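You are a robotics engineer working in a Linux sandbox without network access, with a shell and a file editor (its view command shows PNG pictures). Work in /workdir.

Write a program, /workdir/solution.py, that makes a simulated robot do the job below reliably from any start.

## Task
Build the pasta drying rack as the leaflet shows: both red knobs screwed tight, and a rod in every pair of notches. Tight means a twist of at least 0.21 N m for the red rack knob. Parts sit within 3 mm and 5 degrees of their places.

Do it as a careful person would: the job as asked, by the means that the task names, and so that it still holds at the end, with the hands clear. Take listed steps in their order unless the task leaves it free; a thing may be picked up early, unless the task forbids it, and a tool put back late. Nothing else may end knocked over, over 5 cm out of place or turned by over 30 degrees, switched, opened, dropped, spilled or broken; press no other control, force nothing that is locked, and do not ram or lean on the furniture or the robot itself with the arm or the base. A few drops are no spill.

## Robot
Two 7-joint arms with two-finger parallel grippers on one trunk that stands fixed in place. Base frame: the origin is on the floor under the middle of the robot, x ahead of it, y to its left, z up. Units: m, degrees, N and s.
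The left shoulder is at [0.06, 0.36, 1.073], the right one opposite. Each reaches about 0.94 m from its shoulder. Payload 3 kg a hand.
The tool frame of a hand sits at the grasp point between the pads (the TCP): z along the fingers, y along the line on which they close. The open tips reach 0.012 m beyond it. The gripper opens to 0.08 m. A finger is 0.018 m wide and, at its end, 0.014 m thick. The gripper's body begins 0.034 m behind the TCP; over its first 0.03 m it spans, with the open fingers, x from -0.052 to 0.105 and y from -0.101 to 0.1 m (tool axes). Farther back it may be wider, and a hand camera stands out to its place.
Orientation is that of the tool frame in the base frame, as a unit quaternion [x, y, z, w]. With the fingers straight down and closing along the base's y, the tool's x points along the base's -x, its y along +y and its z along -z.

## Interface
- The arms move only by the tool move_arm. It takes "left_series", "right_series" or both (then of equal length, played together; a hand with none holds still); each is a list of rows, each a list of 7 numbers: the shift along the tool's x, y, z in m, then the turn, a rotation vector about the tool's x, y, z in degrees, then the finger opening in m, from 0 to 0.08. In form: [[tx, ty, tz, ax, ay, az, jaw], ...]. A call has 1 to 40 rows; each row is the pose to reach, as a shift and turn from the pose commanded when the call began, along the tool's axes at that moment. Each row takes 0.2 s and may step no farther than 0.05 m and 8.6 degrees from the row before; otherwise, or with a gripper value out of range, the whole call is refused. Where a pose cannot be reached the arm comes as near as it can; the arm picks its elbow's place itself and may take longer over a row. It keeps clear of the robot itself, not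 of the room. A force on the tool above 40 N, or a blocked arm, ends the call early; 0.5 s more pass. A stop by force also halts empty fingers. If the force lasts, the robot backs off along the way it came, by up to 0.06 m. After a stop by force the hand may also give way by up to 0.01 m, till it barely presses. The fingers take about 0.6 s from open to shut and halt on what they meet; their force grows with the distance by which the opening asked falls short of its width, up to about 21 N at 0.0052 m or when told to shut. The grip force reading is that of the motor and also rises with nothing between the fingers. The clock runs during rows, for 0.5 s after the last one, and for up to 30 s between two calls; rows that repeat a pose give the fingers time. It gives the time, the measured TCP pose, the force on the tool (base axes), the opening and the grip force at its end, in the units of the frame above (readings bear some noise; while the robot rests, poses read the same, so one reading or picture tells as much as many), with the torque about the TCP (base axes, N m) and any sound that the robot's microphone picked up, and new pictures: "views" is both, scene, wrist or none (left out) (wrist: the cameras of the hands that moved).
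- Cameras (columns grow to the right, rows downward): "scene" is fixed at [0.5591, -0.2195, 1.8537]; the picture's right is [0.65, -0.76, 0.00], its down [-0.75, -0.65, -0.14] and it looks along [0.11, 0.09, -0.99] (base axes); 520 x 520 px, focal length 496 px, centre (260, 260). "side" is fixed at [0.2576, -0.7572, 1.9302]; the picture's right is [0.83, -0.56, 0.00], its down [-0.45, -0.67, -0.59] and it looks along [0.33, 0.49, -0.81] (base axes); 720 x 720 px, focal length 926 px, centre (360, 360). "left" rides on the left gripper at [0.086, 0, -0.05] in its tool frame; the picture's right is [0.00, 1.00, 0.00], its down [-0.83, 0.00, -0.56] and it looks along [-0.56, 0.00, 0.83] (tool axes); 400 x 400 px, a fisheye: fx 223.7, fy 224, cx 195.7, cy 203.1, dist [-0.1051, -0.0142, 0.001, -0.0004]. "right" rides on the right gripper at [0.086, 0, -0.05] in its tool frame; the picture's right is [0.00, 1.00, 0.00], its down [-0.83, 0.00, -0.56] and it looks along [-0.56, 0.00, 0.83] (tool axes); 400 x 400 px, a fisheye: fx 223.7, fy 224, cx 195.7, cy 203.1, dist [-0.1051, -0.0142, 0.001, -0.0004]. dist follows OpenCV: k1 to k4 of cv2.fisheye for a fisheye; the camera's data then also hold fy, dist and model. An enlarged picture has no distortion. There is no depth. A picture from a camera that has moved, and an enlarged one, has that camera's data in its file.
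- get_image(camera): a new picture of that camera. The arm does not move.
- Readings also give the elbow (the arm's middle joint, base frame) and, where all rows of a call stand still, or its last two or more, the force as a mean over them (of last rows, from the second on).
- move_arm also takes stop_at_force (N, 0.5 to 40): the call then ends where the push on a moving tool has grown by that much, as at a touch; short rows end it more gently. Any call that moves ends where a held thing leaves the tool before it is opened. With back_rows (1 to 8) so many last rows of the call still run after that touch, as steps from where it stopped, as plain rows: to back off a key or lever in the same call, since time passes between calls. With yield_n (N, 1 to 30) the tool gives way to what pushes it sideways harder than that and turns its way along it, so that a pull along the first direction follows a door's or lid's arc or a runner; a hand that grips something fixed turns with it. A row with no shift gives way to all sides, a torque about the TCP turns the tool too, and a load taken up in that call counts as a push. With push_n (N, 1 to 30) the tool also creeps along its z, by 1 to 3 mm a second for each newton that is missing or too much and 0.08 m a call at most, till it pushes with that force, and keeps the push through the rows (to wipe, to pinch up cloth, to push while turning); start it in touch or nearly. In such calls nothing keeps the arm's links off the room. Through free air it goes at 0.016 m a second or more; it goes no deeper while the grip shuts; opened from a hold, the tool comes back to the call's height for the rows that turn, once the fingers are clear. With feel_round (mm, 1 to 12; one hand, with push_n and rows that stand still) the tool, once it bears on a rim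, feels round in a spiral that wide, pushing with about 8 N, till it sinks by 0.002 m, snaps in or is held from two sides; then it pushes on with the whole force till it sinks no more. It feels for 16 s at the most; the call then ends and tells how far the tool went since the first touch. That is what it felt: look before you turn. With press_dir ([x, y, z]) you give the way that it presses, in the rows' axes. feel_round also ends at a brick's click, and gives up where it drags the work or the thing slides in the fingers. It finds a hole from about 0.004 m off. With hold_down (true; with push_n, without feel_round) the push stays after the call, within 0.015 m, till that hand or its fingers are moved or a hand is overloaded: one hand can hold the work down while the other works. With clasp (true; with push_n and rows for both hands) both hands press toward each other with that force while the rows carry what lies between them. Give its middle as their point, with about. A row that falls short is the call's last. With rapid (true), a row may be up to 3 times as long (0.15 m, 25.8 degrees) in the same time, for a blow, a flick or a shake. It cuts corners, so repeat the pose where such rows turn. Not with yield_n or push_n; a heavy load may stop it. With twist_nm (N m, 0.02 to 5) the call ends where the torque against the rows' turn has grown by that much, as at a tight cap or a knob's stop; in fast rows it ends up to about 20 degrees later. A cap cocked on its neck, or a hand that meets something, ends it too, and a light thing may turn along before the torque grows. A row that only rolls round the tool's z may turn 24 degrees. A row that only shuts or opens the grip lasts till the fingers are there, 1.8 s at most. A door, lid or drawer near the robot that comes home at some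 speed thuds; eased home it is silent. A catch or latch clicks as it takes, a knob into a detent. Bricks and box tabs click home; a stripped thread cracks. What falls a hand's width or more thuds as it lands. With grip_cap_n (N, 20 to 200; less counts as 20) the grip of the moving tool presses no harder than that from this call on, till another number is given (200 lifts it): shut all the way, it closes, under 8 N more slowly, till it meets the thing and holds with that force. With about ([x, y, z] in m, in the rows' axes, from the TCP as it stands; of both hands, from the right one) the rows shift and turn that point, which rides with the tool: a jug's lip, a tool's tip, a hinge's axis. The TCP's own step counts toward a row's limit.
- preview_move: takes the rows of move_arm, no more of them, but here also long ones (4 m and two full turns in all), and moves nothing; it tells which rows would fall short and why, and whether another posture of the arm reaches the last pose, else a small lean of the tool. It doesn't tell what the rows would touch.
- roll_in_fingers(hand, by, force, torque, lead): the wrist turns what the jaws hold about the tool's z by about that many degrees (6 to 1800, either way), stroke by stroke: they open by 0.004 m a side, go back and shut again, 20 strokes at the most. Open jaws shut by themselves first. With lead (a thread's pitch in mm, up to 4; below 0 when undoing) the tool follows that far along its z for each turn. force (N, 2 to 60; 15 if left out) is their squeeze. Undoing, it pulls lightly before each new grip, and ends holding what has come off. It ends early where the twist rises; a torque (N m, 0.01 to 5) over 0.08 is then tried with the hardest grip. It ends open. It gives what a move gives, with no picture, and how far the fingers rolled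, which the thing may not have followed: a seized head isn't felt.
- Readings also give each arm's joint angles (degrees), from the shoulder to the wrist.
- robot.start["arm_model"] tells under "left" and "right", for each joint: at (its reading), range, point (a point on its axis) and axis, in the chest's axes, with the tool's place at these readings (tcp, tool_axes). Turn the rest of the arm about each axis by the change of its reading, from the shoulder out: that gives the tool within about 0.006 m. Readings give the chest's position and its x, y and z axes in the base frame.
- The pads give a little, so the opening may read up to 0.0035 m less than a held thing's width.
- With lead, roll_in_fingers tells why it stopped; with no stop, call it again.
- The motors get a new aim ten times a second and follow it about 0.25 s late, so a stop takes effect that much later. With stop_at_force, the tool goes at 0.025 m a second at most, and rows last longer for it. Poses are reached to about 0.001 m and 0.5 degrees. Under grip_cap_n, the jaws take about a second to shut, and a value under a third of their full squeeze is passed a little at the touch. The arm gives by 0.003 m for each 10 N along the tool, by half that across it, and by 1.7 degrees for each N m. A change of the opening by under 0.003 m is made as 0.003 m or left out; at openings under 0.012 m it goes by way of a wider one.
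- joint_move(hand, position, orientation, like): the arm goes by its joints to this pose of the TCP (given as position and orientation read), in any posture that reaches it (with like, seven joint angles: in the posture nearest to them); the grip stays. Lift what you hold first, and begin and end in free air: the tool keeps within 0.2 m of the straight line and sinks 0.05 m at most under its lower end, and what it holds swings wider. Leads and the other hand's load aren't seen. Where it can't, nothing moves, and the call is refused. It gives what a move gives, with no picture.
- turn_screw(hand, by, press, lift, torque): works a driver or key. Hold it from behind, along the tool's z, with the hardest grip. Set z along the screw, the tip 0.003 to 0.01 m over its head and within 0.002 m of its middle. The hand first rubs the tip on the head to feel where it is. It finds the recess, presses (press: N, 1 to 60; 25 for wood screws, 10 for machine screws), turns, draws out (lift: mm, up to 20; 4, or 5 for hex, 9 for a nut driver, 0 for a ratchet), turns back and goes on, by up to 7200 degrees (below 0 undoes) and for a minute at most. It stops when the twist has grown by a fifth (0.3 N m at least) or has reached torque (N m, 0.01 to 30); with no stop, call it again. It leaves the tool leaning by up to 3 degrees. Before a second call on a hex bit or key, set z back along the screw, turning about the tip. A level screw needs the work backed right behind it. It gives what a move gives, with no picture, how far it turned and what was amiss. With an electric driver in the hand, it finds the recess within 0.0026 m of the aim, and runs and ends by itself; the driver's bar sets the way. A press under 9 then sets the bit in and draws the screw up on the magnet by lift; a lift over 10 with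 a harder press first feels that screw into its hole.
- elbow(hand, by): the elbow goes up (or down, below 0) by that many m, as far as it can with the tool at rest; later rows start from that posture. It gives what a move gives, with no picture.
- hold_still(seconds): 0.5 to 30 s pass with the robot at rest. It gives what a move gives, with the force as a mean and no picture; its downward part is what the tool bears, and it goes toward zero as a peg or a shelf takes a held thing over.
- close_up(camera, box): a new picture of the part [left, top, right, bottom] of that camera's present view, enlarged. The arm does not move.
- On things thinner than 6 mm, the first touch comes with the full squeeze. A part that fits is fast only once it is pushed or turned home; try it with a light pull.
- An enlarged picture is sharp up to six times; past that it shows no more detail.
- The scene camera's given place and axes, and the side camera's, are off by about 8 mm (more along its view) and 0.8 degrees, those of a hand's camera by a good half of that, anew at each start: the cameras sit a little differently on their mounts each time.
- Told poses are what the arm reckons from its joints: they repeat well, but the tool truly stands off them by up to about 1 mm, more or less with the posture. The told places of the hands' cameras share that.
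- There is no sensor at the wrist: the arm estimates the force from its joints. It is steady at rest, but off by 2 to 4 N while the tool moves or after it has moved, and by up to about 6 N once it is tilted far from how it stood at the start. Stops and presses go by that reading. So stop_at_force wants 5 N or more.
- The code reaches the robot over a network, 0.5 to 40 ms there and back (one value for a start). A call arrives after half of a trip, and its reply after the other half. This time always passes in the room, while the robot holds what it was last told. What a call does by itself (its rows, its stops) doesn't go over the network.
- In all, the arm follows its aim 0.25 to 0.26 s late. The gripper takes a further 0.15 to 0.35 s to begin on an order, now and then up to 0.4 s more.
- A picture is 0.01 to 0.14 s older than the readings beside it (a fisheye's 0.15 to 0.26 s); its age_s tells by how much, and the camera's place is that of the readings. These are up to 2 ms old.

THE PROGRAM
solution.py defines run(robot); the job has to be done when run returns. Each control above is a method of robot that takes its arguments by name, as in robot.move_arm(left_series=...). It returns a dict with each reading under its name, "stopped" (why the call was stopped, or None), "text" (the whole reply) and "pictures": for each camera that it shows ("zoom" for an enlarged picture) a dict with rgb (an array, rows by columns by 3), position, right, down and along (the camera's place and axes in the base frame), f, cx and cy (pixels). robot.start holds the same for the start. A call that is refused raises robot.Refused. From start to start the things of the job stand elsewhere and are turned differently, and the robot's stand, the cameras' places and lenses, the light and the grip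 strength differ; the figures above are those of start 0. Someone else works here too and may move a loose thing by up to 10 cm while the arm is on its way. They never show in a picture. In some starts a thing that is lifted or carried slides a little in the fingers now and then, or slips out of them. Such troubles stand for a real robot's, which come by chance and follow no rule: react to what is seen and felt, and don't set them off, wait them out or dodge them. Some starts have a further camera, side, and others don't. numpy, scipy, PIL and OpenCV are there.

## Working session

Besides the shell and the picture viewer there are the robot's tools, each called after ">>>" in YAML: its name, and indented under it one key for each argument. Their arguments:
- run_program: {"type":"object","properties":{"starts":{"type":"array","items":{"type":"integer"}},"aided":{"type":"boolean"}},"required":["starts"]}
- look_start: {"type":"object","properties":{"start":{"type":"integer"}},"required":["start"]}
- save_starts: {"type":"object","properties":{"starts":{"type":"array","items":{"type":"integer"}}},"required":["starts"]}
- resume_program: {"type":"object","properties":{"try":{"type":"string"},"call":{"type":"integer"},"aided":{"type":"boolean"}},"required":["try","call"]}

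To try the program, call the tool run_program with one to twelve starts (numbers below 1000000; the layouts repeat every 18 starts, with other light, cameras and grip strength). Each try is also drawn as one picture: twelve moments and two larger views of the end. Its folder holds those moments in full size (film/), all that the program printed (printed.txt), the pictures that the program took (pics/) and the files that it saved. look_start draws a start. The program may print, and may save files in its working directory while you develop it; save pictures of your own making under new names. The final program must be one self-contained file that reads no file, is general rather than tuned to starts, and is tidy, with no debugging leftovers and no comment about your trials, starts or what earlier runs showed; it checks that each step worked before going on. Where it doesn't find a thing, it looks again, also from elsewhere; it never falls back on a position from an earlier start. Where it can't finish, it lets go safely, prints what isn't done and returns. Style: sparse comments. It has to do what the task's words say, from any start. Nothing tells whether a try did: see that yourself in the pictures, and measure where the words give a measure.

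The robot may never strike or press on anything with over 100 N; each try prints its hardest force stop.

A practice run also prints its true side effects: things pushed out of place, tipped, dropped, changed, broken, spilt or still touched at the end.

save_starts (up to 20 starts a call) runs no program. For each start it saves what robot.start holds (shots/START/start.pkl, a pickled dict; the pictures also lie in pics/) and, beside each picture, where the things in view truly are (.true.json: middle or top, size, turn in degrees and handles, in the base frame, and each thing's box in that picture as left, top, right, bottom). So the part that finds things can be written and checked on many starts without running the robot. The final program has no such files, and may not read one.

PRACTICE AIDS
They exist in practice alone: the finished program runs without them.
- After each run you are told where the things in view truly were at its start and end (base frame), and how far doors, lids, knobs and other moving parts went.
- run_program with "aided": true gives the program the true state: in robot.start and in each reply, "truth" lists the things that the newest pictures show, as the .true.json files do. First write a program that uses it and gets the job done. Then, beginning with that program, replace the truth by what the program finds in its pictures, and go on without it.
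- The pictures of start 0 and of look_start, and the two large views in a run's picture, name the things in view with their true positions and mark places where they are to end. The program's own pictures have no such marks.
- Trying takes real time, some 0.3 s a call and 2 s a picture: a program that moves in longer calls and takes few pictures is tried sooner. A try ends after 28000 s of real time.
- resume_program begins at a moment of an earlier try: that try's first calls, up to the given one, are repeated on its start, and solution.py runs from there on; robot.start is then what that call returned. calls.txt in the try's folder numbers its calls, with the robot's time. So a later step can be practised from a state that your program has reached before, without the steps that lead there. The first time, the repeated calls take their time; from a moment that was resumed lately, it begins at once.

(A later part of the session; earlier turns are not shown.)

View /workdir/tmp/scenes0.png

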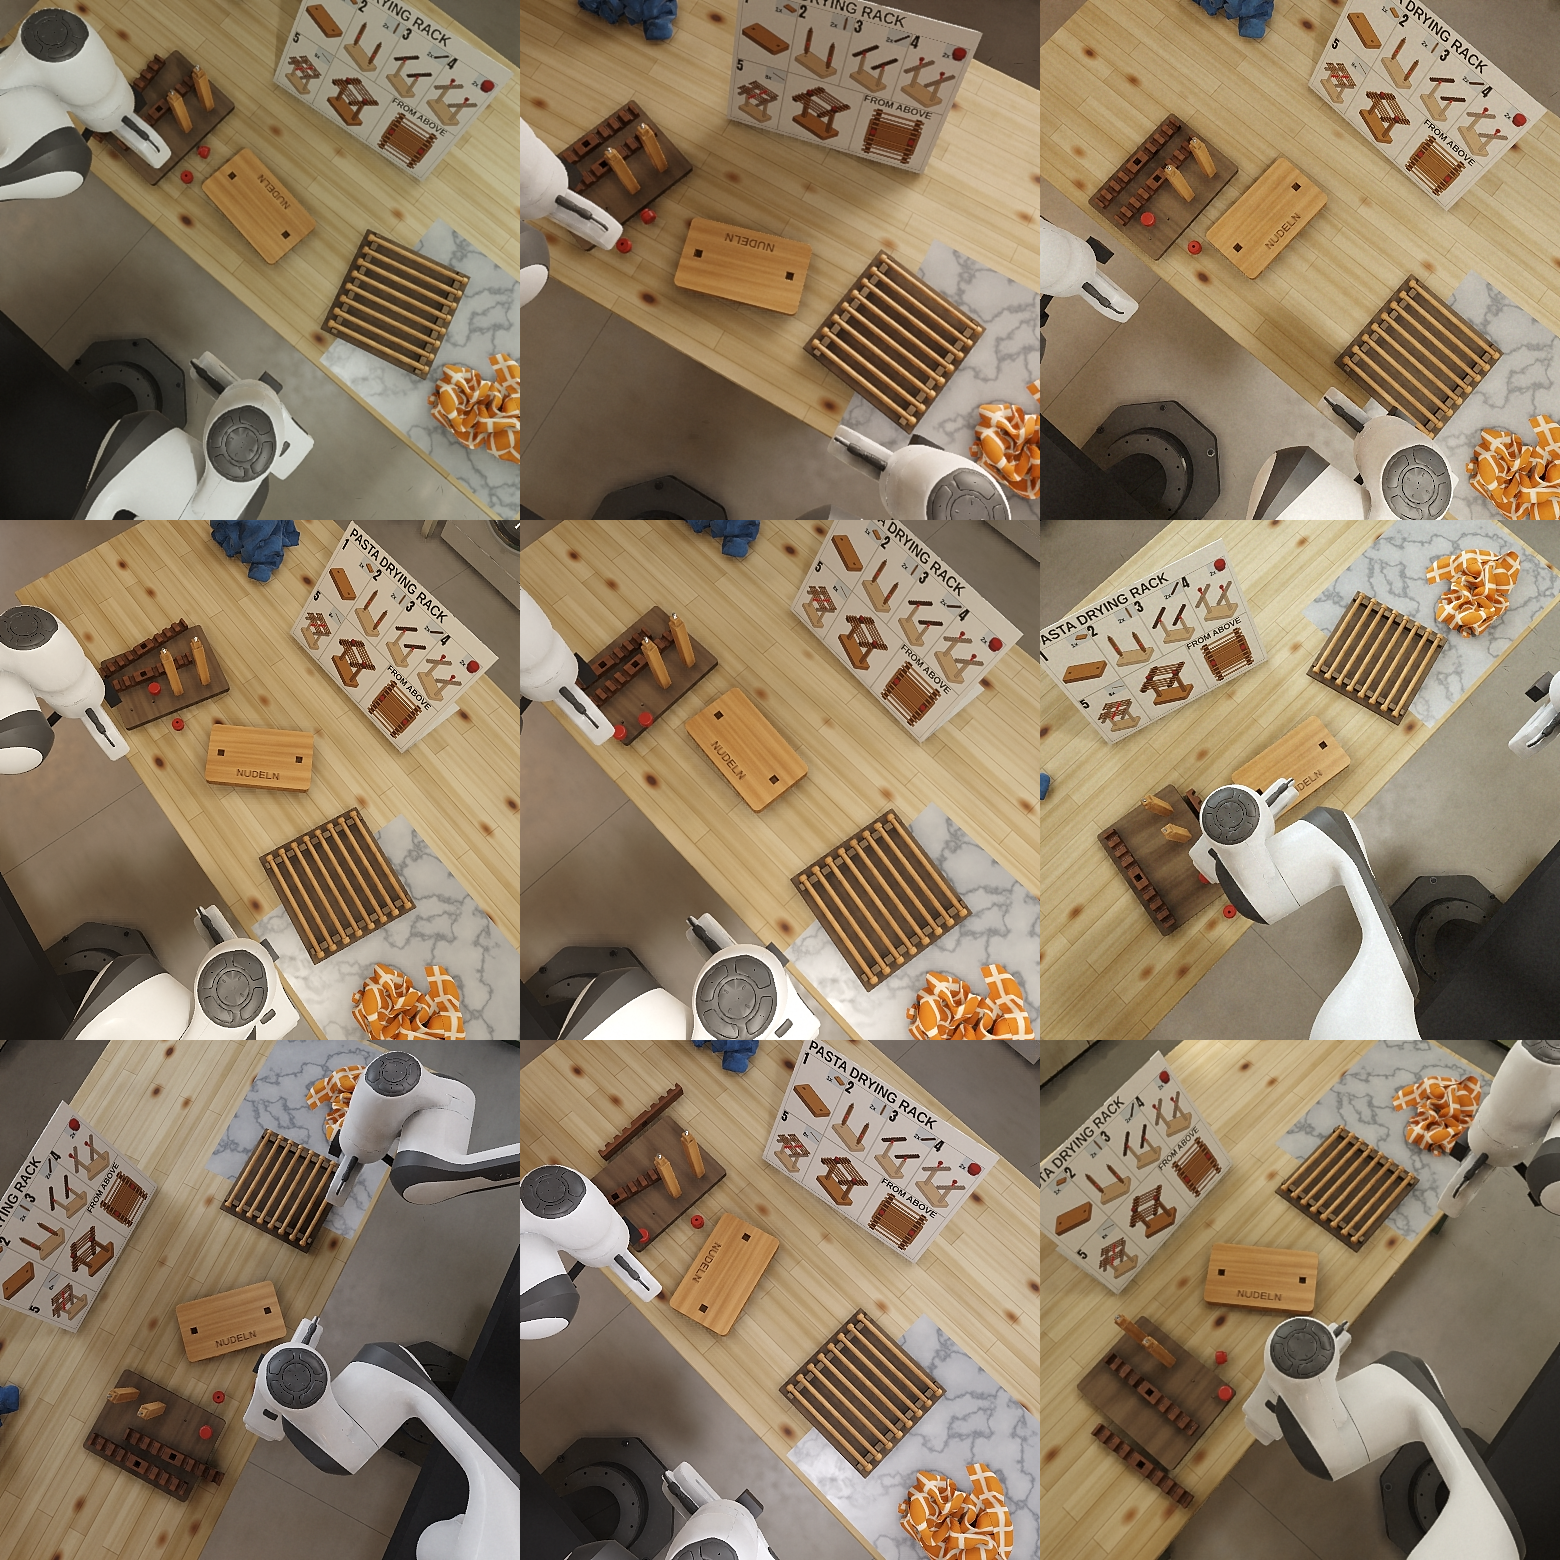

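View /workdir/tmp/scenes1.png

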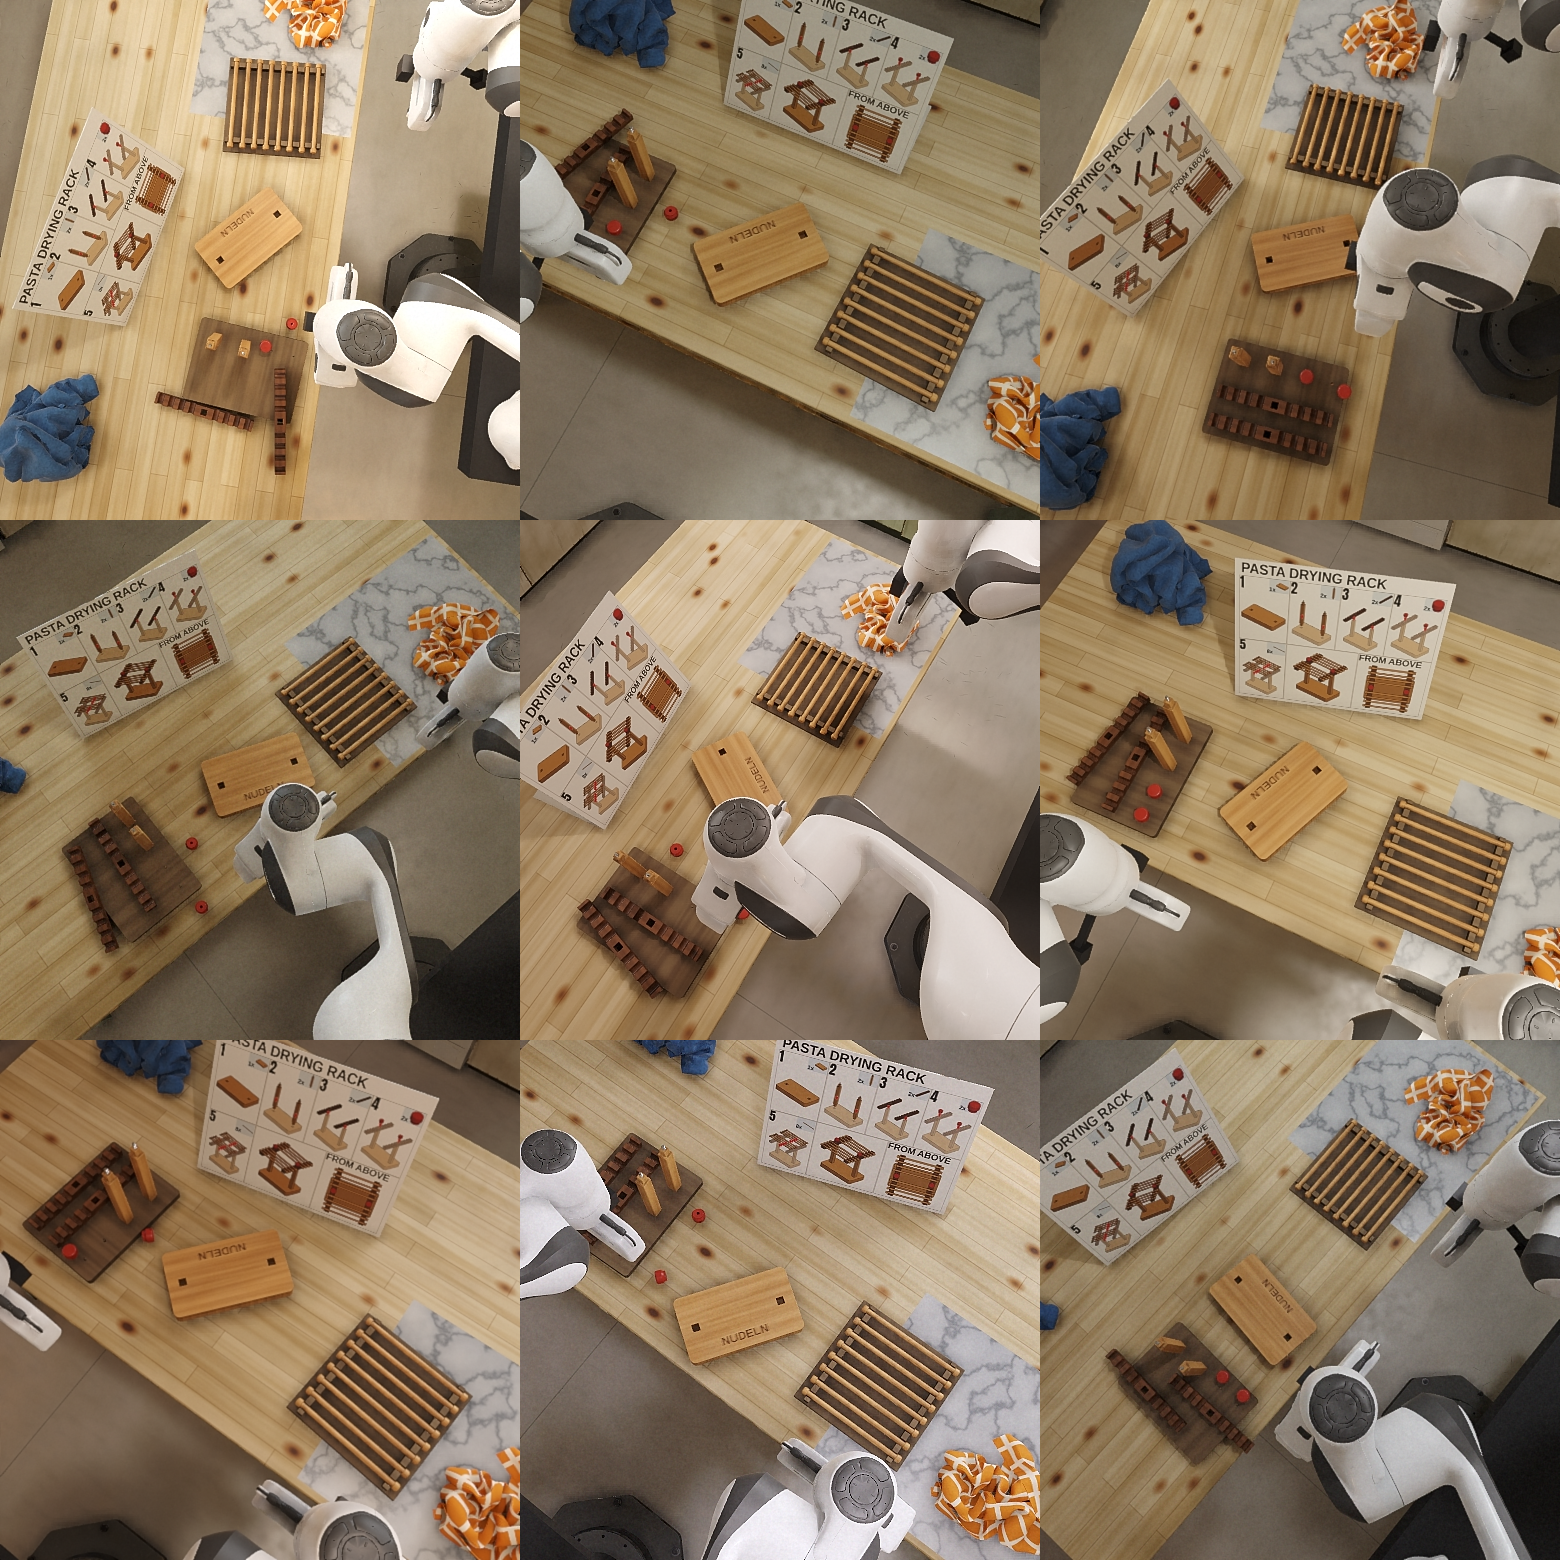

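```bash
cd /workdir; cat > solution.py <<'EOF'
import numpy as np
from PIL import Image
def run(robot):
    print(robot.start.keys())
    print(robot.start.get('truth'))
    for i,(cam,box) in enumerate([('side',[420,50,710,370]),('side',[430,60,570,200]),('side',[500,130,640,270]),('side',[570,160,710,300]),('side',[420,160,560,300]),('side',[500,230,640,370]),('side',[240,120,360,240]),('side',[240,200,360,320]),('side',[160,140,300,280]),('side',[280,270,430,420]),('side',[390,440,520,570]),('side',[510,480,650,620])]):
        r=robot.close_up(camera=cam,box=box)
        p=r['pictures']['zoom']
        print(r['text'][:300],{a:(b if a!='rgb' else b.shape) for a,b in p.items()})
    r=robot.close_up(camera='left',box=[150,120,250,220])
    p=r['pictures']['zoom']
    print(r['text'],{a:(b if a!='rgb' else b.shape) for a,b in p.items()})
    r=robot.close_up(camera='left',box=[0,0,400,400])
    p=r['pictures']['zoom']
    print(r['text'],{a:(b if a!='rgb' else b.shape) for a,b in p.items()})
    r=robot.get_image(camera='left')
    print(r['text'], r.keys())
    r=robot.hold_still(seconds=0.5)
    print(r['text'], r.keys())
    r=robot.preview_move(left_series=[[0,0,0.1,0,0,0,0.08],[-0.5,0,0.1,0,0,0,0.08]])
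    print(r)
EOF
```

```text
(no output)
```

>>> run_program:
  starts: [0]
  aided: true

```text
start 0: the program ran to its end; ended at 2 s after 17 calls; force stops 0; side effects: none; picture: runs/002_start0/film.png
truly, at the start (base frame, m): pasta rack base middle [0.736, -0.028, 0.755], turned 82.0 degrees; pasta rack upright middle [0.837, 0.214, 0.843], turned -94.0 degrees; notched rail middle [0.732, 0.366, 0.765], turned 94.0 degrees; pasta rack upright middle [0.768, 0.219, 0.843], turned -94.0 degrees; notched rail middle [0.757, 0.292, 0.765], turned -94.0 degrees; drying rod middle [0.669, -0.424, 0.76], turned -165.0 degrees; drying rod middle [0.697, -0.416, 0.76], turned 15.0 degrees; drying rod middle [0.727, -0.409, 0.76], turned -165.0 degrees; drying rod middle [0.756, -0.401, 0.76], turned -165.0 degrees; drying rod middle [0.785, -0.393, 0.76], turned -165.0 degrees; drying rod middle [0.814, -0.386, 0.76], turned -165.0 degrees; drying rod middle [0.842, -0.378, 0.76], turned 15.0 degrees; drying rod middle [0.872, -0.37, 0.76], turned -165.0 degrees; red rack knob middle [0.683, 0.143, 0.751], turned 153.0 degrees; red rack knob middle [0.752, 0.152, 0.753], turned -162.0 degrees; pasta rack parts board middle [0.757, 0.28, 0.752], turned -94.0 degrees
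truly, at the end (base frame, m): pasta rack base middle [0.736, -0.028, 0.755], turned 82.0 degrees; pasta rack upright middle [0.837, 0.214, 0.843], turned -94.0 degrees; notched rail middle [0.732, 0.366, 0.765], turned 94.0 degrees; pasta rack upright middle [0.768, 0.219, 0.843], turned -94.0 degrees; notched rail middle [0.757, 0.292, 0.765], turned -94.0 degrees; drying rod middle [0.669, -0.424, 0.76], turned -165.0 degrees; drying rod middle [0.697, -0.416, 0.76], turned 15.0 degrees; drying rod middle [0.727, -0.409, 0.76], turned -165.0 degrees; drying rod middle [0.756, -0.401, 0.76], turned -165.0 degrees; drying rod middle [0.785, -0.393, 0.76], turned -165.0 degrees; drying rod middle [0.814, -0.386, 0.76], turned -165.0 degrees; drying rod middle [0.842, -0.378, 0.76], turned 15.0 degrees; drying rod middle [0.872, -0.37, 0.76], turned -165.0 degrees; red rack knob middle [0.683, 0.143, 0.751], turned 153.0 degrees; red rack knob middle [0.752, 0.152, 0.753], turned -162.0 degrees; pasta rack parts board middle [0.757, 0.28, 0.752], turned -94.0 degrees
ld fall short': 'row 2 (row 2: the arm is stretched; short by 0.297 m and 0.0 degrees; no clear posture reaches the last pose from here)', 'truth': [{'name': 'pasta rack base', 'centre': [0.736, -0.028, 0.755], 'size': [0.24, 0.14, 0.03], 'yaw': 82.0, 'tilt': 0, 'foot_top_z': [0.74, 0.77]}, {'name': 'pasta rack upright', 'centre': [0.837, 0.214, 0.843], 'size': [0.022, 0.022, 0.199], 'yaw': -94.0, 'tilt': 0, 'foot_top_z': [0.744, 0.943]}, {'name': 'notched rail', 'centre': [0.732, 0.366, 0.765], 'size': [0.026, 0.244, 0.018], 'yaw': 94.0, 'tilt': 0, 'foot_top_z': [0.756, 0.774]}, {'name': 'pasta rack upright', 'centre': [0.768, 0.219, 0.843], 'size': [0.022, 0.022, 0.199], 'yaw': -94.0, 'tilt': 0, 'foot_top_z':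 [0.744, 0.943]}, {'name': 'notched rail', 'centre': [0.757, 0.292, 0.765], 'size': [0.026, 0.244, 0.018], 'yaw': -94.0, 'tilt': 0, 'foot_top_z': [0.756, 0.774]}, {'name': 'drying rod', 'centre': [0.669, -0.424, 0.76], 'size': [0.015, 0.015, 0.233], 'yaw': -165.0, 'tilt': 90, 'foot_top_z': [0.751, 0.768]}, {'name': 'drying rod', 'centre': [0.697, -0.416, 0.76], 'size': [0.015, 0.015, 0.233], 'yaw': 15.0, 'tilt': 90, 'foot_top_z': [0.751, 0.768]}, {'name': 'drying rod', 'centre': [0.727, -0.409, 0.76], 'size': [0.015, 0.015, 0.233], 'yaw': -165.0, 'tilt': 90, 'foot_top_z': [0.751, 0.768]}, {'name': 'drying rod', 'centre': [0.756, -0.401, 0.76], 'size': [0.015, 0.015, 0.233], 'yaw': -165.0, 'tilt': 90, 'foot_top_z': [0.751, 0.768]}, {'name': 'drying rod', 'centre': [0.785, -0.393, 0.76], 'size': [0.015, 0.015, 0.233], 'yaw': -165.0, 'tilt': 90, 'foot_top_z': [0.751, 0.768]}, {'name': 'drying rod', 'centre': [0.814, -0.386, 0.76], 'size': [0.015, 0.015, 0.233], 'yaw': -165.0, 'tilt': 90, 'foot_top_z': [0.751, 0.768]}, {'name': 'drying rod', 'centre': [0.842, -0.378, 0.76], 'size': [0.015, 0.015, 0.233], 'yaw': 15.0, 'tilt': 90, 'foot_top_z': [0.751, 0.768]}, {'name': 'drying rod', 'centre': [0.872, -0.37, 0.76], 'size': [0.015, 0.015, 0.233], 'yaw': -165.0, 'tilt': 90, 'foot_top_z': [0.751, 0.768]}, {'name': 'red rack knob', 'centre': [0.683, 0.143, 0.751], 'size': [0.029, 0.029, 0.022], 'yaw': 153.0, 'tilt': 180, 'foot_top_z': [0.74, 0.762]}, {'name': 'red rack knob', 'centre': [0.752, 0.152, 0.753], 'size': [0.029, 0.029, 0.022], 'yaw': -162.0, 'tilt': 90, 'foot_top_z': [0.734, 0.772]}, {'name': 'pasta rack parts board', 'centre': [0.757, 0.28, 0.752], 'size': [0.2, 0.27, 0.024], 'yaw': -94.0, 'tilt': 0, 'foot_top_z': [0.74, 0.764]}], 'pictures': {}}
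```

```bash
cd /workdir; ls runs/002_start0 runs/002_start0/pics; cut -c1-900 runs/002_start0/printed.txt | head -120 | grep -v '^left_\|^right_\|^chest'; cat runs/002_start0/calls.txt
```

```text
runs/002_start0:
calls.txt
film
film.png
pics
printed.txt
solution.py

runs/002_start0/pics:
000_left.json
000_left.png
000_right.json
000_right.png
000_scene.json
000_scene.png
000_side.json
000_side.png
001_zoom.json
001_zoom.png
002_zoom.json
002_zoom.png
003_zoom.json
003_zoom.png
004_zoom.json
004_zoom.png
005_zoom.json
005_zoom.png
006_zoom.json
006_zoom.png
007_zoom.json
007_zoom.png
008_zoom.json
008_zoom.png
009_zoom.json
009_zoom.png
010_zoom.json
010_zoom.png
011_zoom.json
011_zoom.png
012_zoom.json
012_zoom.png
013_zoom.json
013_zoom.png
014_zoom.json
014_zoom.png
015_left.json
015_left.png
dict_keys(['stopped', 'text', 'clock', 'left_position', 'left_orientation', 'left_contact_force', 'left_torque', 'left_finger_gap', 'left_grasp_force', 'left_joint angles', 'left_elbow', 'right_position', 'right_orientation', 'right_contact_force', 'right_torque', 'right_finger_gap', 'right_grasp_force', 'right_joint angles', 'right_elbow', 'chest position', 'chest axes', 'truth', 'pictures', 'arm_model'])
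[{'name': 'pasta rack base', 'centre': [0.736, -0.028, 0.755], 'size': [0.24, 0.14, 0.03], 'yaw': 82.0, 'tilt': 0, 'foot_top_z': [0.74, 0.77]}, {'name': 'pasta rack upright', 'centre': [0.837, 0.214, 0.843], 'size': [0.022, 0.022, 0.199], 'yaw': -94.0, 'tilt': 0, 'foot_top_z': [0.744, 0.943]}, {'name': 'notched rail', 'centre': [0.732, 0.366, 0.765], 'size': [0.026, 0.244, 0.018], 'yaw': 94.0, 'tilt': 0, 'foot_top_z': [0.756, 0.774]}, {'name': 'pasta rack upright', 'centre': [0.768, 0.219, 0.843], 'size': [0.022, 0.022, 0.199], 'yaw': -94.0, 'tilt': 0, 'foot_top_z': [0.744, 0.943]}, {'name': 'notched rail', 'centre': [0.757, 0.292, 0.765], 'size': [0.026, 0.244, 0.018], 'yaw': -94.0, 'tilt': 0, 'foot_top_z': [0.756, 0.774]}, {'name': 'drying rod', 'centre': [0.669, -0.424, 0.76], 'size': [0.015, 0.015, 0.233], 'yaw': -165.0, 'tilt': 90, 'foot_top_z': [0.751, 0.768]}, {'name': 'drying rod
2.25 times; it has an f, cx and cy of its own {'position': array([ 0.2576, -0.7572,  1.9302]), 'right': array([ 0.8272, -0.5619,  0.    ]), 'down': array([-0.4545, -0.6692, -0.5879]), 'along': array([ 0.3303,  0.4863, -0.8089]), 'f': 2083.0, 'cx': -90.0, 'cy': 697.5, 'age_s': 0.019, 'rgb': (720, 720, 3)}
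5.14 times; it has an f, cx and cy of its own {'position': array([ 0.2576, -0.7572,  1.9302]), 'right': array([ 0.8272, -0.5619,  0.    ]), 'down': array([-0.4545, -0.6692, -0.5879]), 'along': array([ 0.3303,  0.4863, -0.8089]), 'f': 4761.0, 'cx': -360.0, 'cy': 1542.9, 'age_s': 0.045, 'rgb': (720, 720, 3)}
5.14 times; it has an f, cx and cy of its own {'position': array([ 0.2576, -0.7572,  1.9302]), 'right': array([ 0.8272, -0.5619,  0.    ]), 'down': array([-0.4545, -0.6692, -0.5879]), 'along': array([ 0.3303,  0.4863, -0.8089]), 'f': 4761.0, 'cx': -720.0, 'cy': 1182.9, 'age_s': 0.029, 'rgb': (720, 720, 3)}
5.14 times; it has an f, cx and cy of its own {'position': array([ 0.2576, -0.7572,  1.9302]), 'right': array([ 0.8272, -0.5619,  0.    ]), 'down': array([-0.4545, -0.6692, -0.5879]), 'along': array([ 0.3303,  0.4863, -0.8089]), 'f': 4761.0, 'cx': -1080.0, 'cy': 1028.6, 'age_s': 0.035, 'rgb': (720, 720, 3)}
5.14 times; it has an f, cx and cy of its own {'position': array([ 0.2576, -0.7572,  1.9302]), 'right': array([ 0.8272, -0.5619,  0.    ]), 'down': array([-0.4545, -0.6692, -0.5879]), 'along': array([ 0.3303,  0.4863, -0.8089]), 'f': 4761.0, 'cx': -308.6, 'cy': 1028.6, 'age_s': 0.028, 'rgb': (720, 720, 3)}
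5.14 times; it has an f, cx and cy of its own {'position': array([ 0.2576, -0.7572,  1.9302]), 'right': array([ 0.8272, -0.5619,  0.    ]), 'down': array([-0.4545, -0.6692, -0.5879]), 'along': array([ 0.3303,  0.4863, -0.8089]), 'f': 4761.0, 'cx': -720.0, 'cy': 668.6, 'age_s': 0.025, 'rgb': (720, 720, 3)}
6.00 times; it has an f, cx and cy of its own {'position': array([ 0.2576, -0.7572,  1.9302]), 'right': array([ 0.8272, -0.5619,  0.    ]), 'down': array([-0.4545, -0.6692, -0.5879]), 'along': array([ 0.3303,  0.4863, -0.8089]), 'f': 5554.5, 'cx': 720.0, 'cy': 1440.0, 'age_s': 0.041, 'rgb': (720, 720, 3)}
6.00 times; it has an f, cx and cy of its own {'position': array([ 0.2576, -0.7572,  1.9302]), 'right': array([ 0.8272, -0.5619,  0.    ]), 'down': array([-0.4545, -0.6692, -0.5879]), 'along': array([ 0.3303,  0.4863, -0.8089]), 'f': 5554.5, 'cx': 720.0, 'cy': 960.0, 'age_s': 0.024, 'rgb': (720, 720, 3)}
5.14 times; it has an f, cx and cy of its own {'position': array([ 0.2576, -0.7572,  1.9302]), 'right': array([ 0.8272, -0.5619,  0.    ]), 'down': array([-0.4545, -0.6692, -0.5879]), 'along': array([ 0.3303,  0.4863, -0.8089]), 'f': 4761.0, 'cx': 1028.6, 'cy': 1131.4, 'age_s': 0.041, 'rgb': (720, 720, 3)}
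4.80 times; it has an f, cx and cy of its own {'position': array([ 0.2576, -0.7572,  1.9302]), 'right': array([ 0.8272, -0.5619,  0.    ]), 'down': array([-0.4545, -0.6692, -0.5879]), 'along': array([ 0.3303,  0.4863, -0.8089]), 'f': 4443.6, 'cx': 384.0, 'cy': 432.0, 'age_s': 0.034, 'rgb': (720, 720, 3)}
5.54 times; it has an f, cx and cy of its own {'position': array([ 0.2576, -0.7572,  1.9302]), 'right': array([ 0.8272, -0.5619,  0.    ]), 'down': array([-0.4545, -0.6692, -0.5879]), 'along': array([ 0.3303,  0.4863, -0.8089]), 'f': 5127.3, 'cx': -166.2, 'cy': -443.1, 'age_s': 0.027, 'rgb': (720, 720, 3)}
5.14 times; it has an f, cx and cy of its own {'position': array([ 0.2576, -0.7572,  1.9302]), 'right': array([ 0.8272, -0.5619,  0.    ]), 'down': array([-0.4545, -0.6692, -0.5879]), 'along': array([ 0.3303,  0.4863, -0.8089]), 'f': 4761.0, 'cx': -771.4, 'cy': -617.1, 'age_s': 0.02, 'rgb': (720, 720, 3)}
3.66 times; it has an f, cx and cy of its own {'position': array([0.5498, 0.1718, 1.1092]), 'right': array([ 6.e-04,  1.e+00, -8.e-04]), 'down': array([0.8272, 0.    , 0.5619]), 'along': array([ 0.5619, -0.0009, -0.8272]), 'f': 817.8, 'cx': 181.7, 'cy': 334.9, 'age_s': 0.176, 'rgb': (400, 400, 3)}
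0.42 times; it has an f, cx and cy of its own {'position': array([0.5498, 0.1718, 1.1092]), 'right': array([ 6.e-04,  1.e+00, -8.e-04]), 'down': array([0.8272, 0.    , 0.5619]), 'along': array([ 0.5619, -0.0009, -0.8272]), 'f': 93.3, 'cx': 199.8, 'cy': 199.8, 'age_s': 0.183, 'rgb': (400, 400, 3)}
taken dict_keys(['stopped', 'text', 'taken', 'truth', 'pictures'])
clock: 1.8
{'stopped': None, 'text': 'left hand would fall short: row 2 (row 2: the arm is stretched; short by 0.297 m and 0.0 degrees; no clear posture reaches the last pose from here)', 'left hand would fall short': 'row 2 (row 2: the arm is stretched; short by 0.297 m and 0.0 degrees; no clear posture reaches the last pose from here)', 'truth': [{'name': 'pasta rack base', 'centre': [0.736, -0.028, 0.755], 'size': [0.24, 0.14, 0.03], 'yaw': 82.0, 'tilt': 0, 'foot_top_z': [0.74, 0.77]}, {'name': 'pasta rack upright', 'centre': [0.837, 0.214, 0.843], 'size': [0.022, 0.022, 0.199], 'yaw': -94.0, 'tilt': 0, 'foot_top_z': [0.744, 0.943]}, {'name': 'notched rail', 'centre': [0.732, 0.366, 0.765], 'size': [0.026, 0.244, 0.018], 'yaw': 94.0, 'tilt': 0, 'foot_top_z': [0.756, 0.774]}, {'name': 'pasta rack upright', 'centre': [0.768, 0.219, 0.843], 'size': [0.022, 0.022, 0.199], 'yaw': -94.0, 'tilt': 0, 'f
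1 0.1 s close_up
2 0.1 s close_up
3 0.2 s close_up
4 0.2 s close_up
5 0.3 s close_up
6 0.3 s close_up
7 0.3 s close_up
8 0.4 s close_up
9 0.4 s close_up
10 0.5 s close_up
11 0.6 s close_up
12 0.6 s close_up
13 0.7 s close_up
14 0.7 s close_up
15 0.8 s get_image
16 1.8 s hold_still
17 1.8 s preview_move
```

```bash
cd /workdir; cat > tmp/mont.py <<'EOF'
import sys
from PIL import Image
def mont(files,out,cols=2,size=None):
    ims=[Image.open(f).convert('RGB') if isinstance(f,str) else Image.fromarray(f) for f in files]
    if size: ims=[i.resize((size,int(size*i.height/i.width)),Image.LANCZOS) for i in ims]
    w=max(i.width for i in ims); h=max(i.height for i in ims)
    rows=(len(ims)+cols-1)//cols
    W=Image.new('RGB',(w*cols,h*rows))
    for j,i in enumerate(ims): W.paste(i,(w*(j%cols),h*(j//cols)))
    W.save(out)
if __name__=='__main__':
    mont(sys.argv[4:],sys.argv[1],int(sys.argv[2]),int(sys.argv[3]) or None)
EOF
P=runs/002_start0/pics; python3 tmp/mont.py tmp/a.png 2 0 $P/001_zoom.png $P/003_zoom.png $P/005_zoom.png $P/006_zoom.png;  python3 tmp/mont.py tmp/b.png 2 0 $P/007_zoom.png $P/008_zoom.png $P/009_zoom.png $P/011_zoom.png
```

```text
(no output)
```

View /workdir/tmp/a.png

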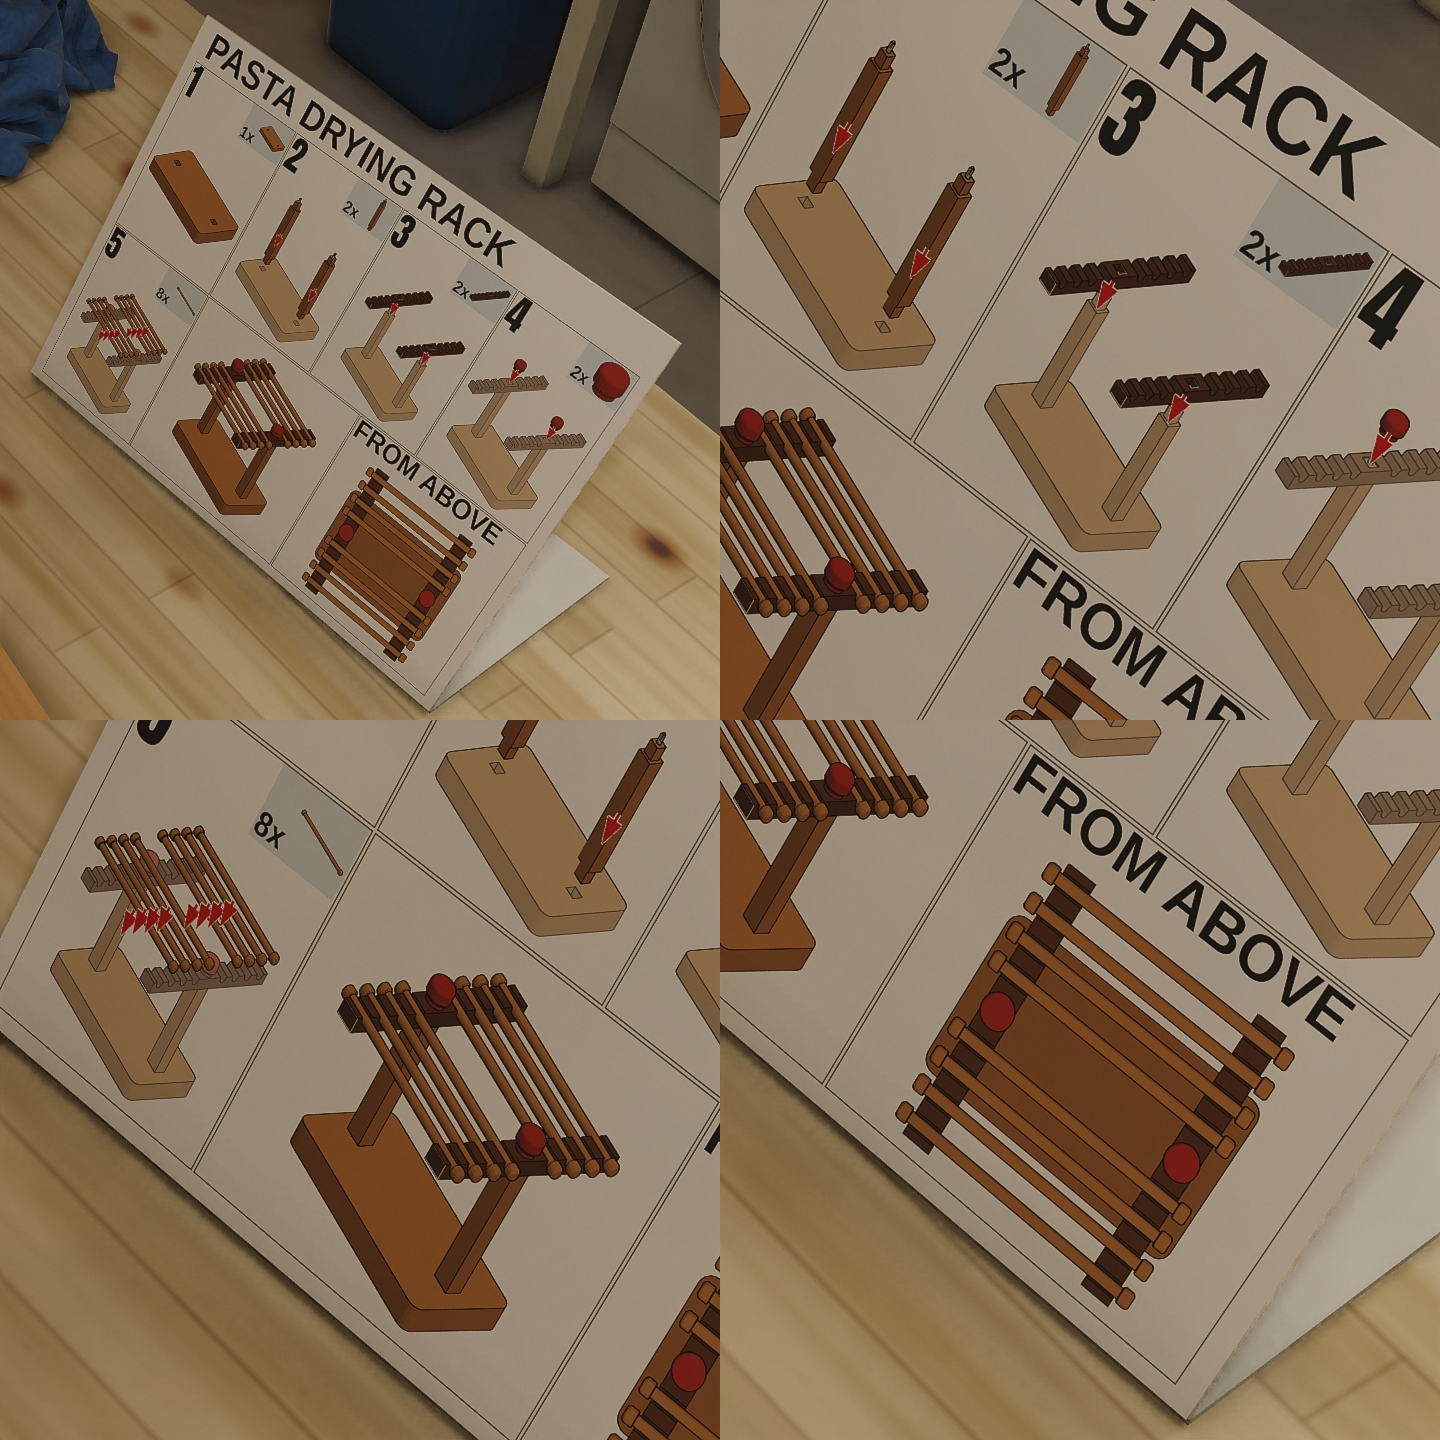

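View /workdir/tmp/b.png

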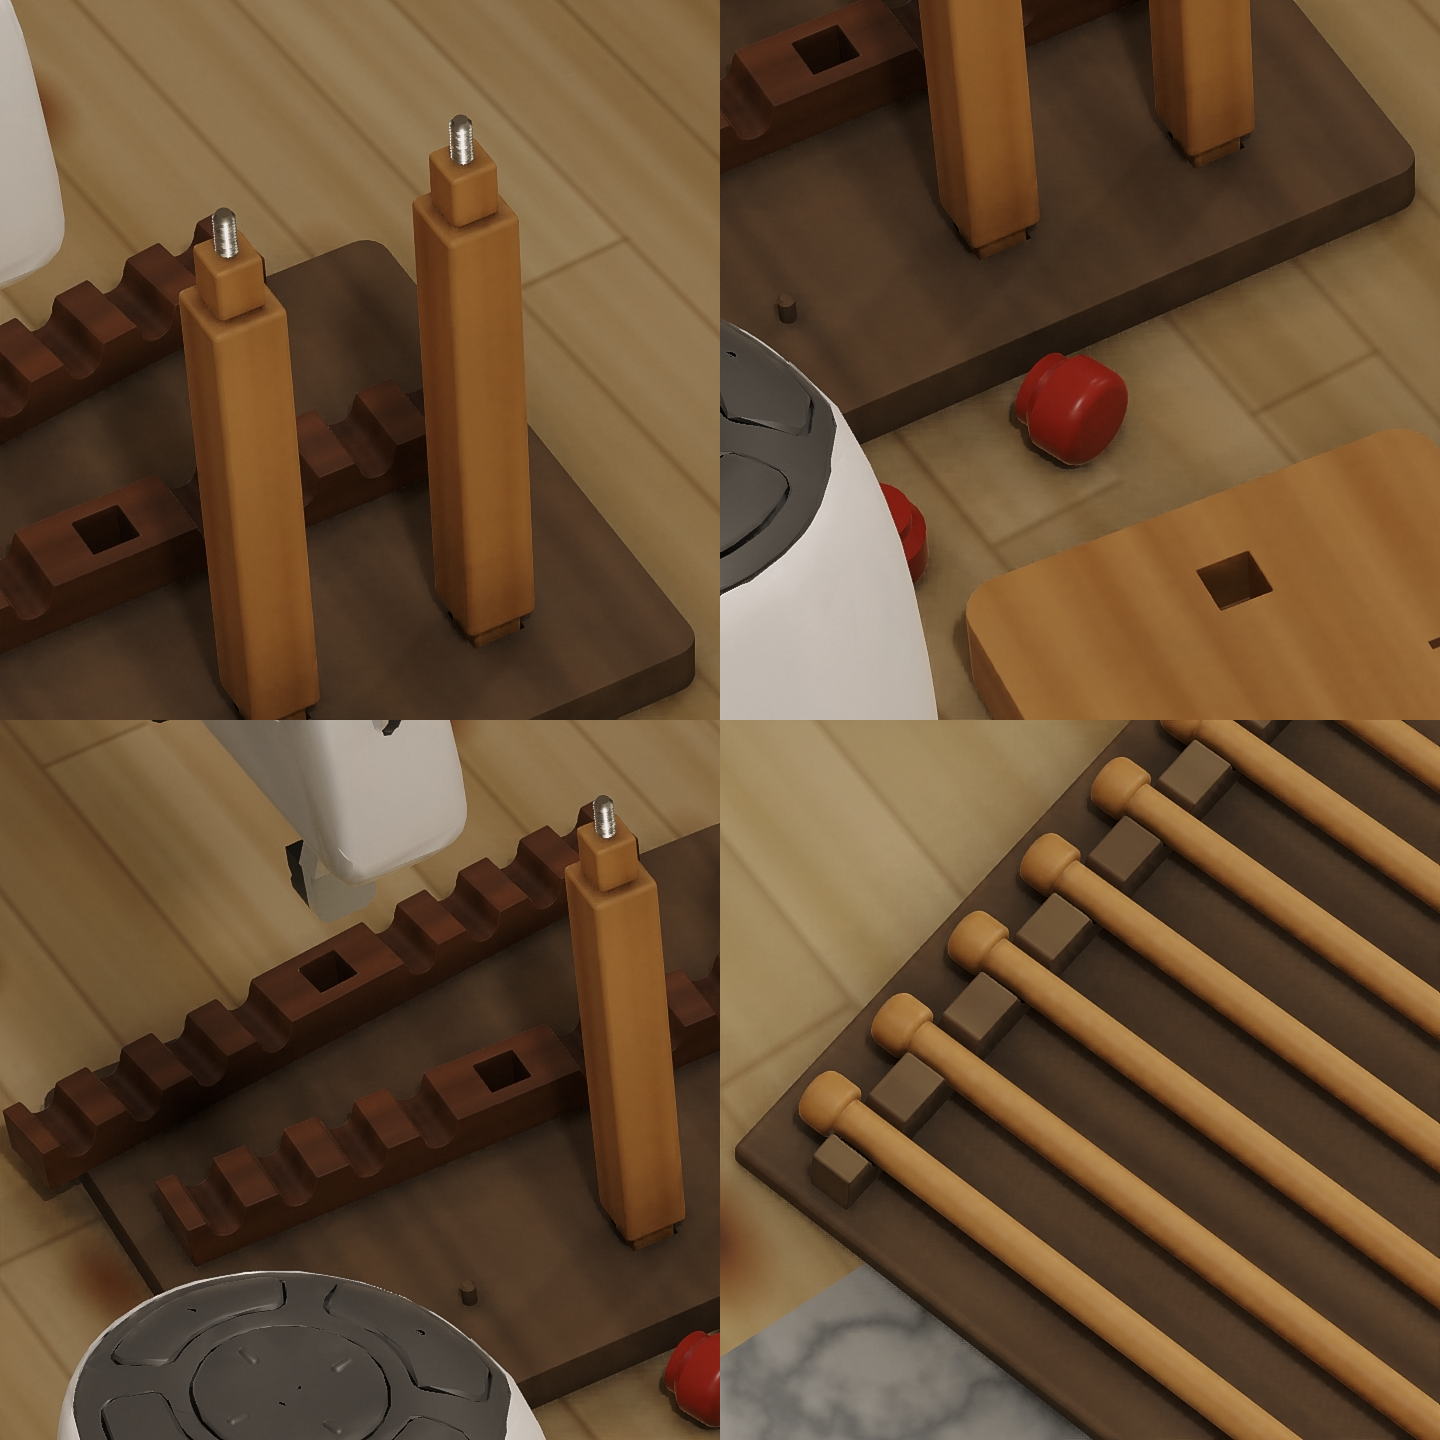

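```bash
cd /workdir; mkdir -p dev; cat > dev/x0.py <<'EOF'
import numpy as np, cv2, pickle
from scipy.spatial.transform import Rotation as Rot

def rz(a): return Rot.from_euler('z', a, degrees=True).as_matrix()
def ry(a): return Rot.from_euler('y', a, degrees=True).as_matrix()
def rx(a): return Rot.from_euler('x', a, degrees=True).as_matrix()
DOWN = np.diag([-1.0, 1.0, -1.0])
def down(yaw=0, lean=0):
    return rz(yaw) @ ry(-lean) @ DOWN

class X:
    def __init__(s, robot):
        s.r = robot; s.last = robot.start; s.jaw = {h: robot.start[h+'_finger_gap'] for h in ('left','right')}; s.log=[]
    def take(s, rep):
        if 'left_position' in rep: s.last = rep
        return rep
    def pose(s, h):
        return np.array(s.last[h+'_position']), Rot.from_quat(s.last[h+'_orientation']).as_matrix()
    def rows(s, h, way, jaw, step=0.04, turn=8.0):
        p0, R0 = s.pose(h); p, R = p0, R0; out = []
        for q, Q in way:
            q = p if q is None else np.array(q, float); Q = R if Q is None else Q
            w = Rot.from_matrix(R.T @ Q).as_rotvec()
            n = max(1, int(np.ceil(max(np.linalg.norm(q-p)/step, np.degrees(np.linalg.norm(w))/turn))))
            for k in range(1, n+1):
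                pk = p + (q-p)*k/n; Rk = R @ Rot.from_rotvec(w*k/n).as_matrix()
                out.append([*(R0.T @ (pk-p0)), *Rot.from_matrix(R0.T @ Rk).as_rotvec(degrees=True), jaw])
            p, R = q, Q
        return [[float(v) for v in r] for r in out]
    def go(s, h, p=None, R=None, jaw=None, step=0.04, turn=8.0, show=False, **kw):
        if jaw is not None: s.jaw[h] = jaw
        rep = s.take(s.r.move_arm(**{h+'_series': s.rows(h, [(p, R)], s.jaw[h], step, turn)}, **kw))
        q, Q = s.pose(h)
        e = None if p is None else np.round((q-np.array(p))*1000,1)
        a = None if R is None else np.round(Rot.from_matrix(Q@R.T).as_rotvec(degrees=True),2)
        print(h, 't',rep['clock'],'at', q, 'err', e, a, 'F', rep[h+'_contact_force'], 'T', rep[h+'_torque'], 'gap', rep[h+'_finger_gap'], rep[h+'_grasp_force'], 'q', rep[h+'_joint angles'], rep['stopped'] or '')
        s.extra(rep)
        return rep
    def extra(s, rep):
        for l in rep['text'].split('\n'):
            if not l.startswith(('left_','right_','chest','clock')): print('   >>', l)
    def grip(s, h, jaw, **kw):
        return s.go(h, jaw=jaw, **kw)
    def keep(s, rep, tag=''):
        for c, p in rep['pictures'].items():
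            s.log.append(dict(tag=tag, cam=c, pic=p, poses={h: s.pose(h) for h in ('left','right')}, last={k:v for k,v in s.last.items() if k not in ('pictures','text')}))
        return rep
    def snap(s, cam, tag=''):
        return s.keep(s.r.get_image(camera=cam), tag or cam)
    def zoom(s, cam, box, tag=''):
        return s.keep(s.r.close_up(camera=cam, box=[float(b) for b in box]), tag or cam)
    def px(s, cam, P):
        c = s.r.start['pictures'][cam]
        pos, M = np.array(c['position']), np.array([c['right'], c['down'], c['along']])
        if cam in ('left','right'):
            p, R = s.pose(cam)
            pos = p + R @ np.array([0.086, 0, -0.05]); M = np.array([[0,1,0],[-0.827,0,-0.562],[-0.562,0,0.827]]) @ R.T
        v = M @ (np.array(P)-pos)
        if 'dist' in c:
            r = np.hypot(v[0], v[1]); t = np.arctan2(r, v[2]); d = c['dist']
            td = t*(1+d[0]*t**2+d[1]*t**4+d[2]*t**6+d[3]*t**8)
            return np.array([c['cx']+c['f']*td*v[0]/r, c['cy']+c['fy']*td*v[1]/r])
        return np.array([c['cx']+c['f']*v[0]/v[2], c['cy']+c['f']*v[1]/v[2]])
    def at(s, cam, P, half, tag=''):
        u = s.px(cam, P); n = s.r.start['pictures'][cam]['rgb'].shape[0]
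        u = np.clip(u, half, n-half)
        return s.zoom(cam, [u[0]-half, u[1]-half, u[0]+half, u[1]+half], tag)
    def truth(s, name):
        rep = s.r.get_image(camera='scene')
        return [t for t in rep['truth'] if name in t['name']]
    def save(s):
        pickle.dump(s.log, open('log.pkl','wb'))
EOF
cat > dev/e1.py <<'EOF'
def run(robot):
    x = X(robot)
    B = np.array([0.736,-0.028,0.77])
    x.go('right',[0.45,-0.45,1.06])
    x.go('left',[0.66,0.0,1.06])
    for yaw,lean,p in [(0,0,[0.70,-0.03,0.95]),(-45,0,[0.72,-0.03,0.95]),(-90,0,[0.72,-0.05,0.95]),(-135,0,[0.70,-0.03,0.95]),(-180,0,[0.68,-0.03,0.95]),(-180,-30,[0.70,-0.03,0.93]),(-90,0,[0.72,-0.05,0.88]),(0,0,[0.72,-0.03,0.88]),(0,25,[0.72,-0.03,0.92]),(45,0,[0.70,-0.03,0.95]),(80,0,[0.70,-0.0,0.95])]:
        x.go('left',p,down(yaw,lean))
        x.snap('left')
        x.zoom('left',[70,70,330,330],'wide')
        if yaw in (0,-90,-180): x.at('side',np.array(p)+[0,0,0.06],100,'hand')
    x.go('left',[0.736,-0.028,0.80],down(0,10))
    x.go('left',[0.736,-0.028,0.80],down(-8,0))
    x.go('left',[0.736,-0.028,0.77],stop_at_force=8)
    x.at('side',B+[0,0,0.03],100,'hand')
    p,R=x.pose('left')
    x.go('left',p+[-0.06,0,0],step=0.01,push_n=15)
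    print(x.truth('base'))
    p,R=x.pose('left')
    x.go('left',p,rz(-40)@R,turn=4,push_n=25)
    print(x.truth('base'))
    p,R=x.pose('left')
    x.go('left',p+[0,0,0.05])
    x.save()
EOF
cat dev/x0.py dev/e1.py > solution.py
```

```text
(no output)
```

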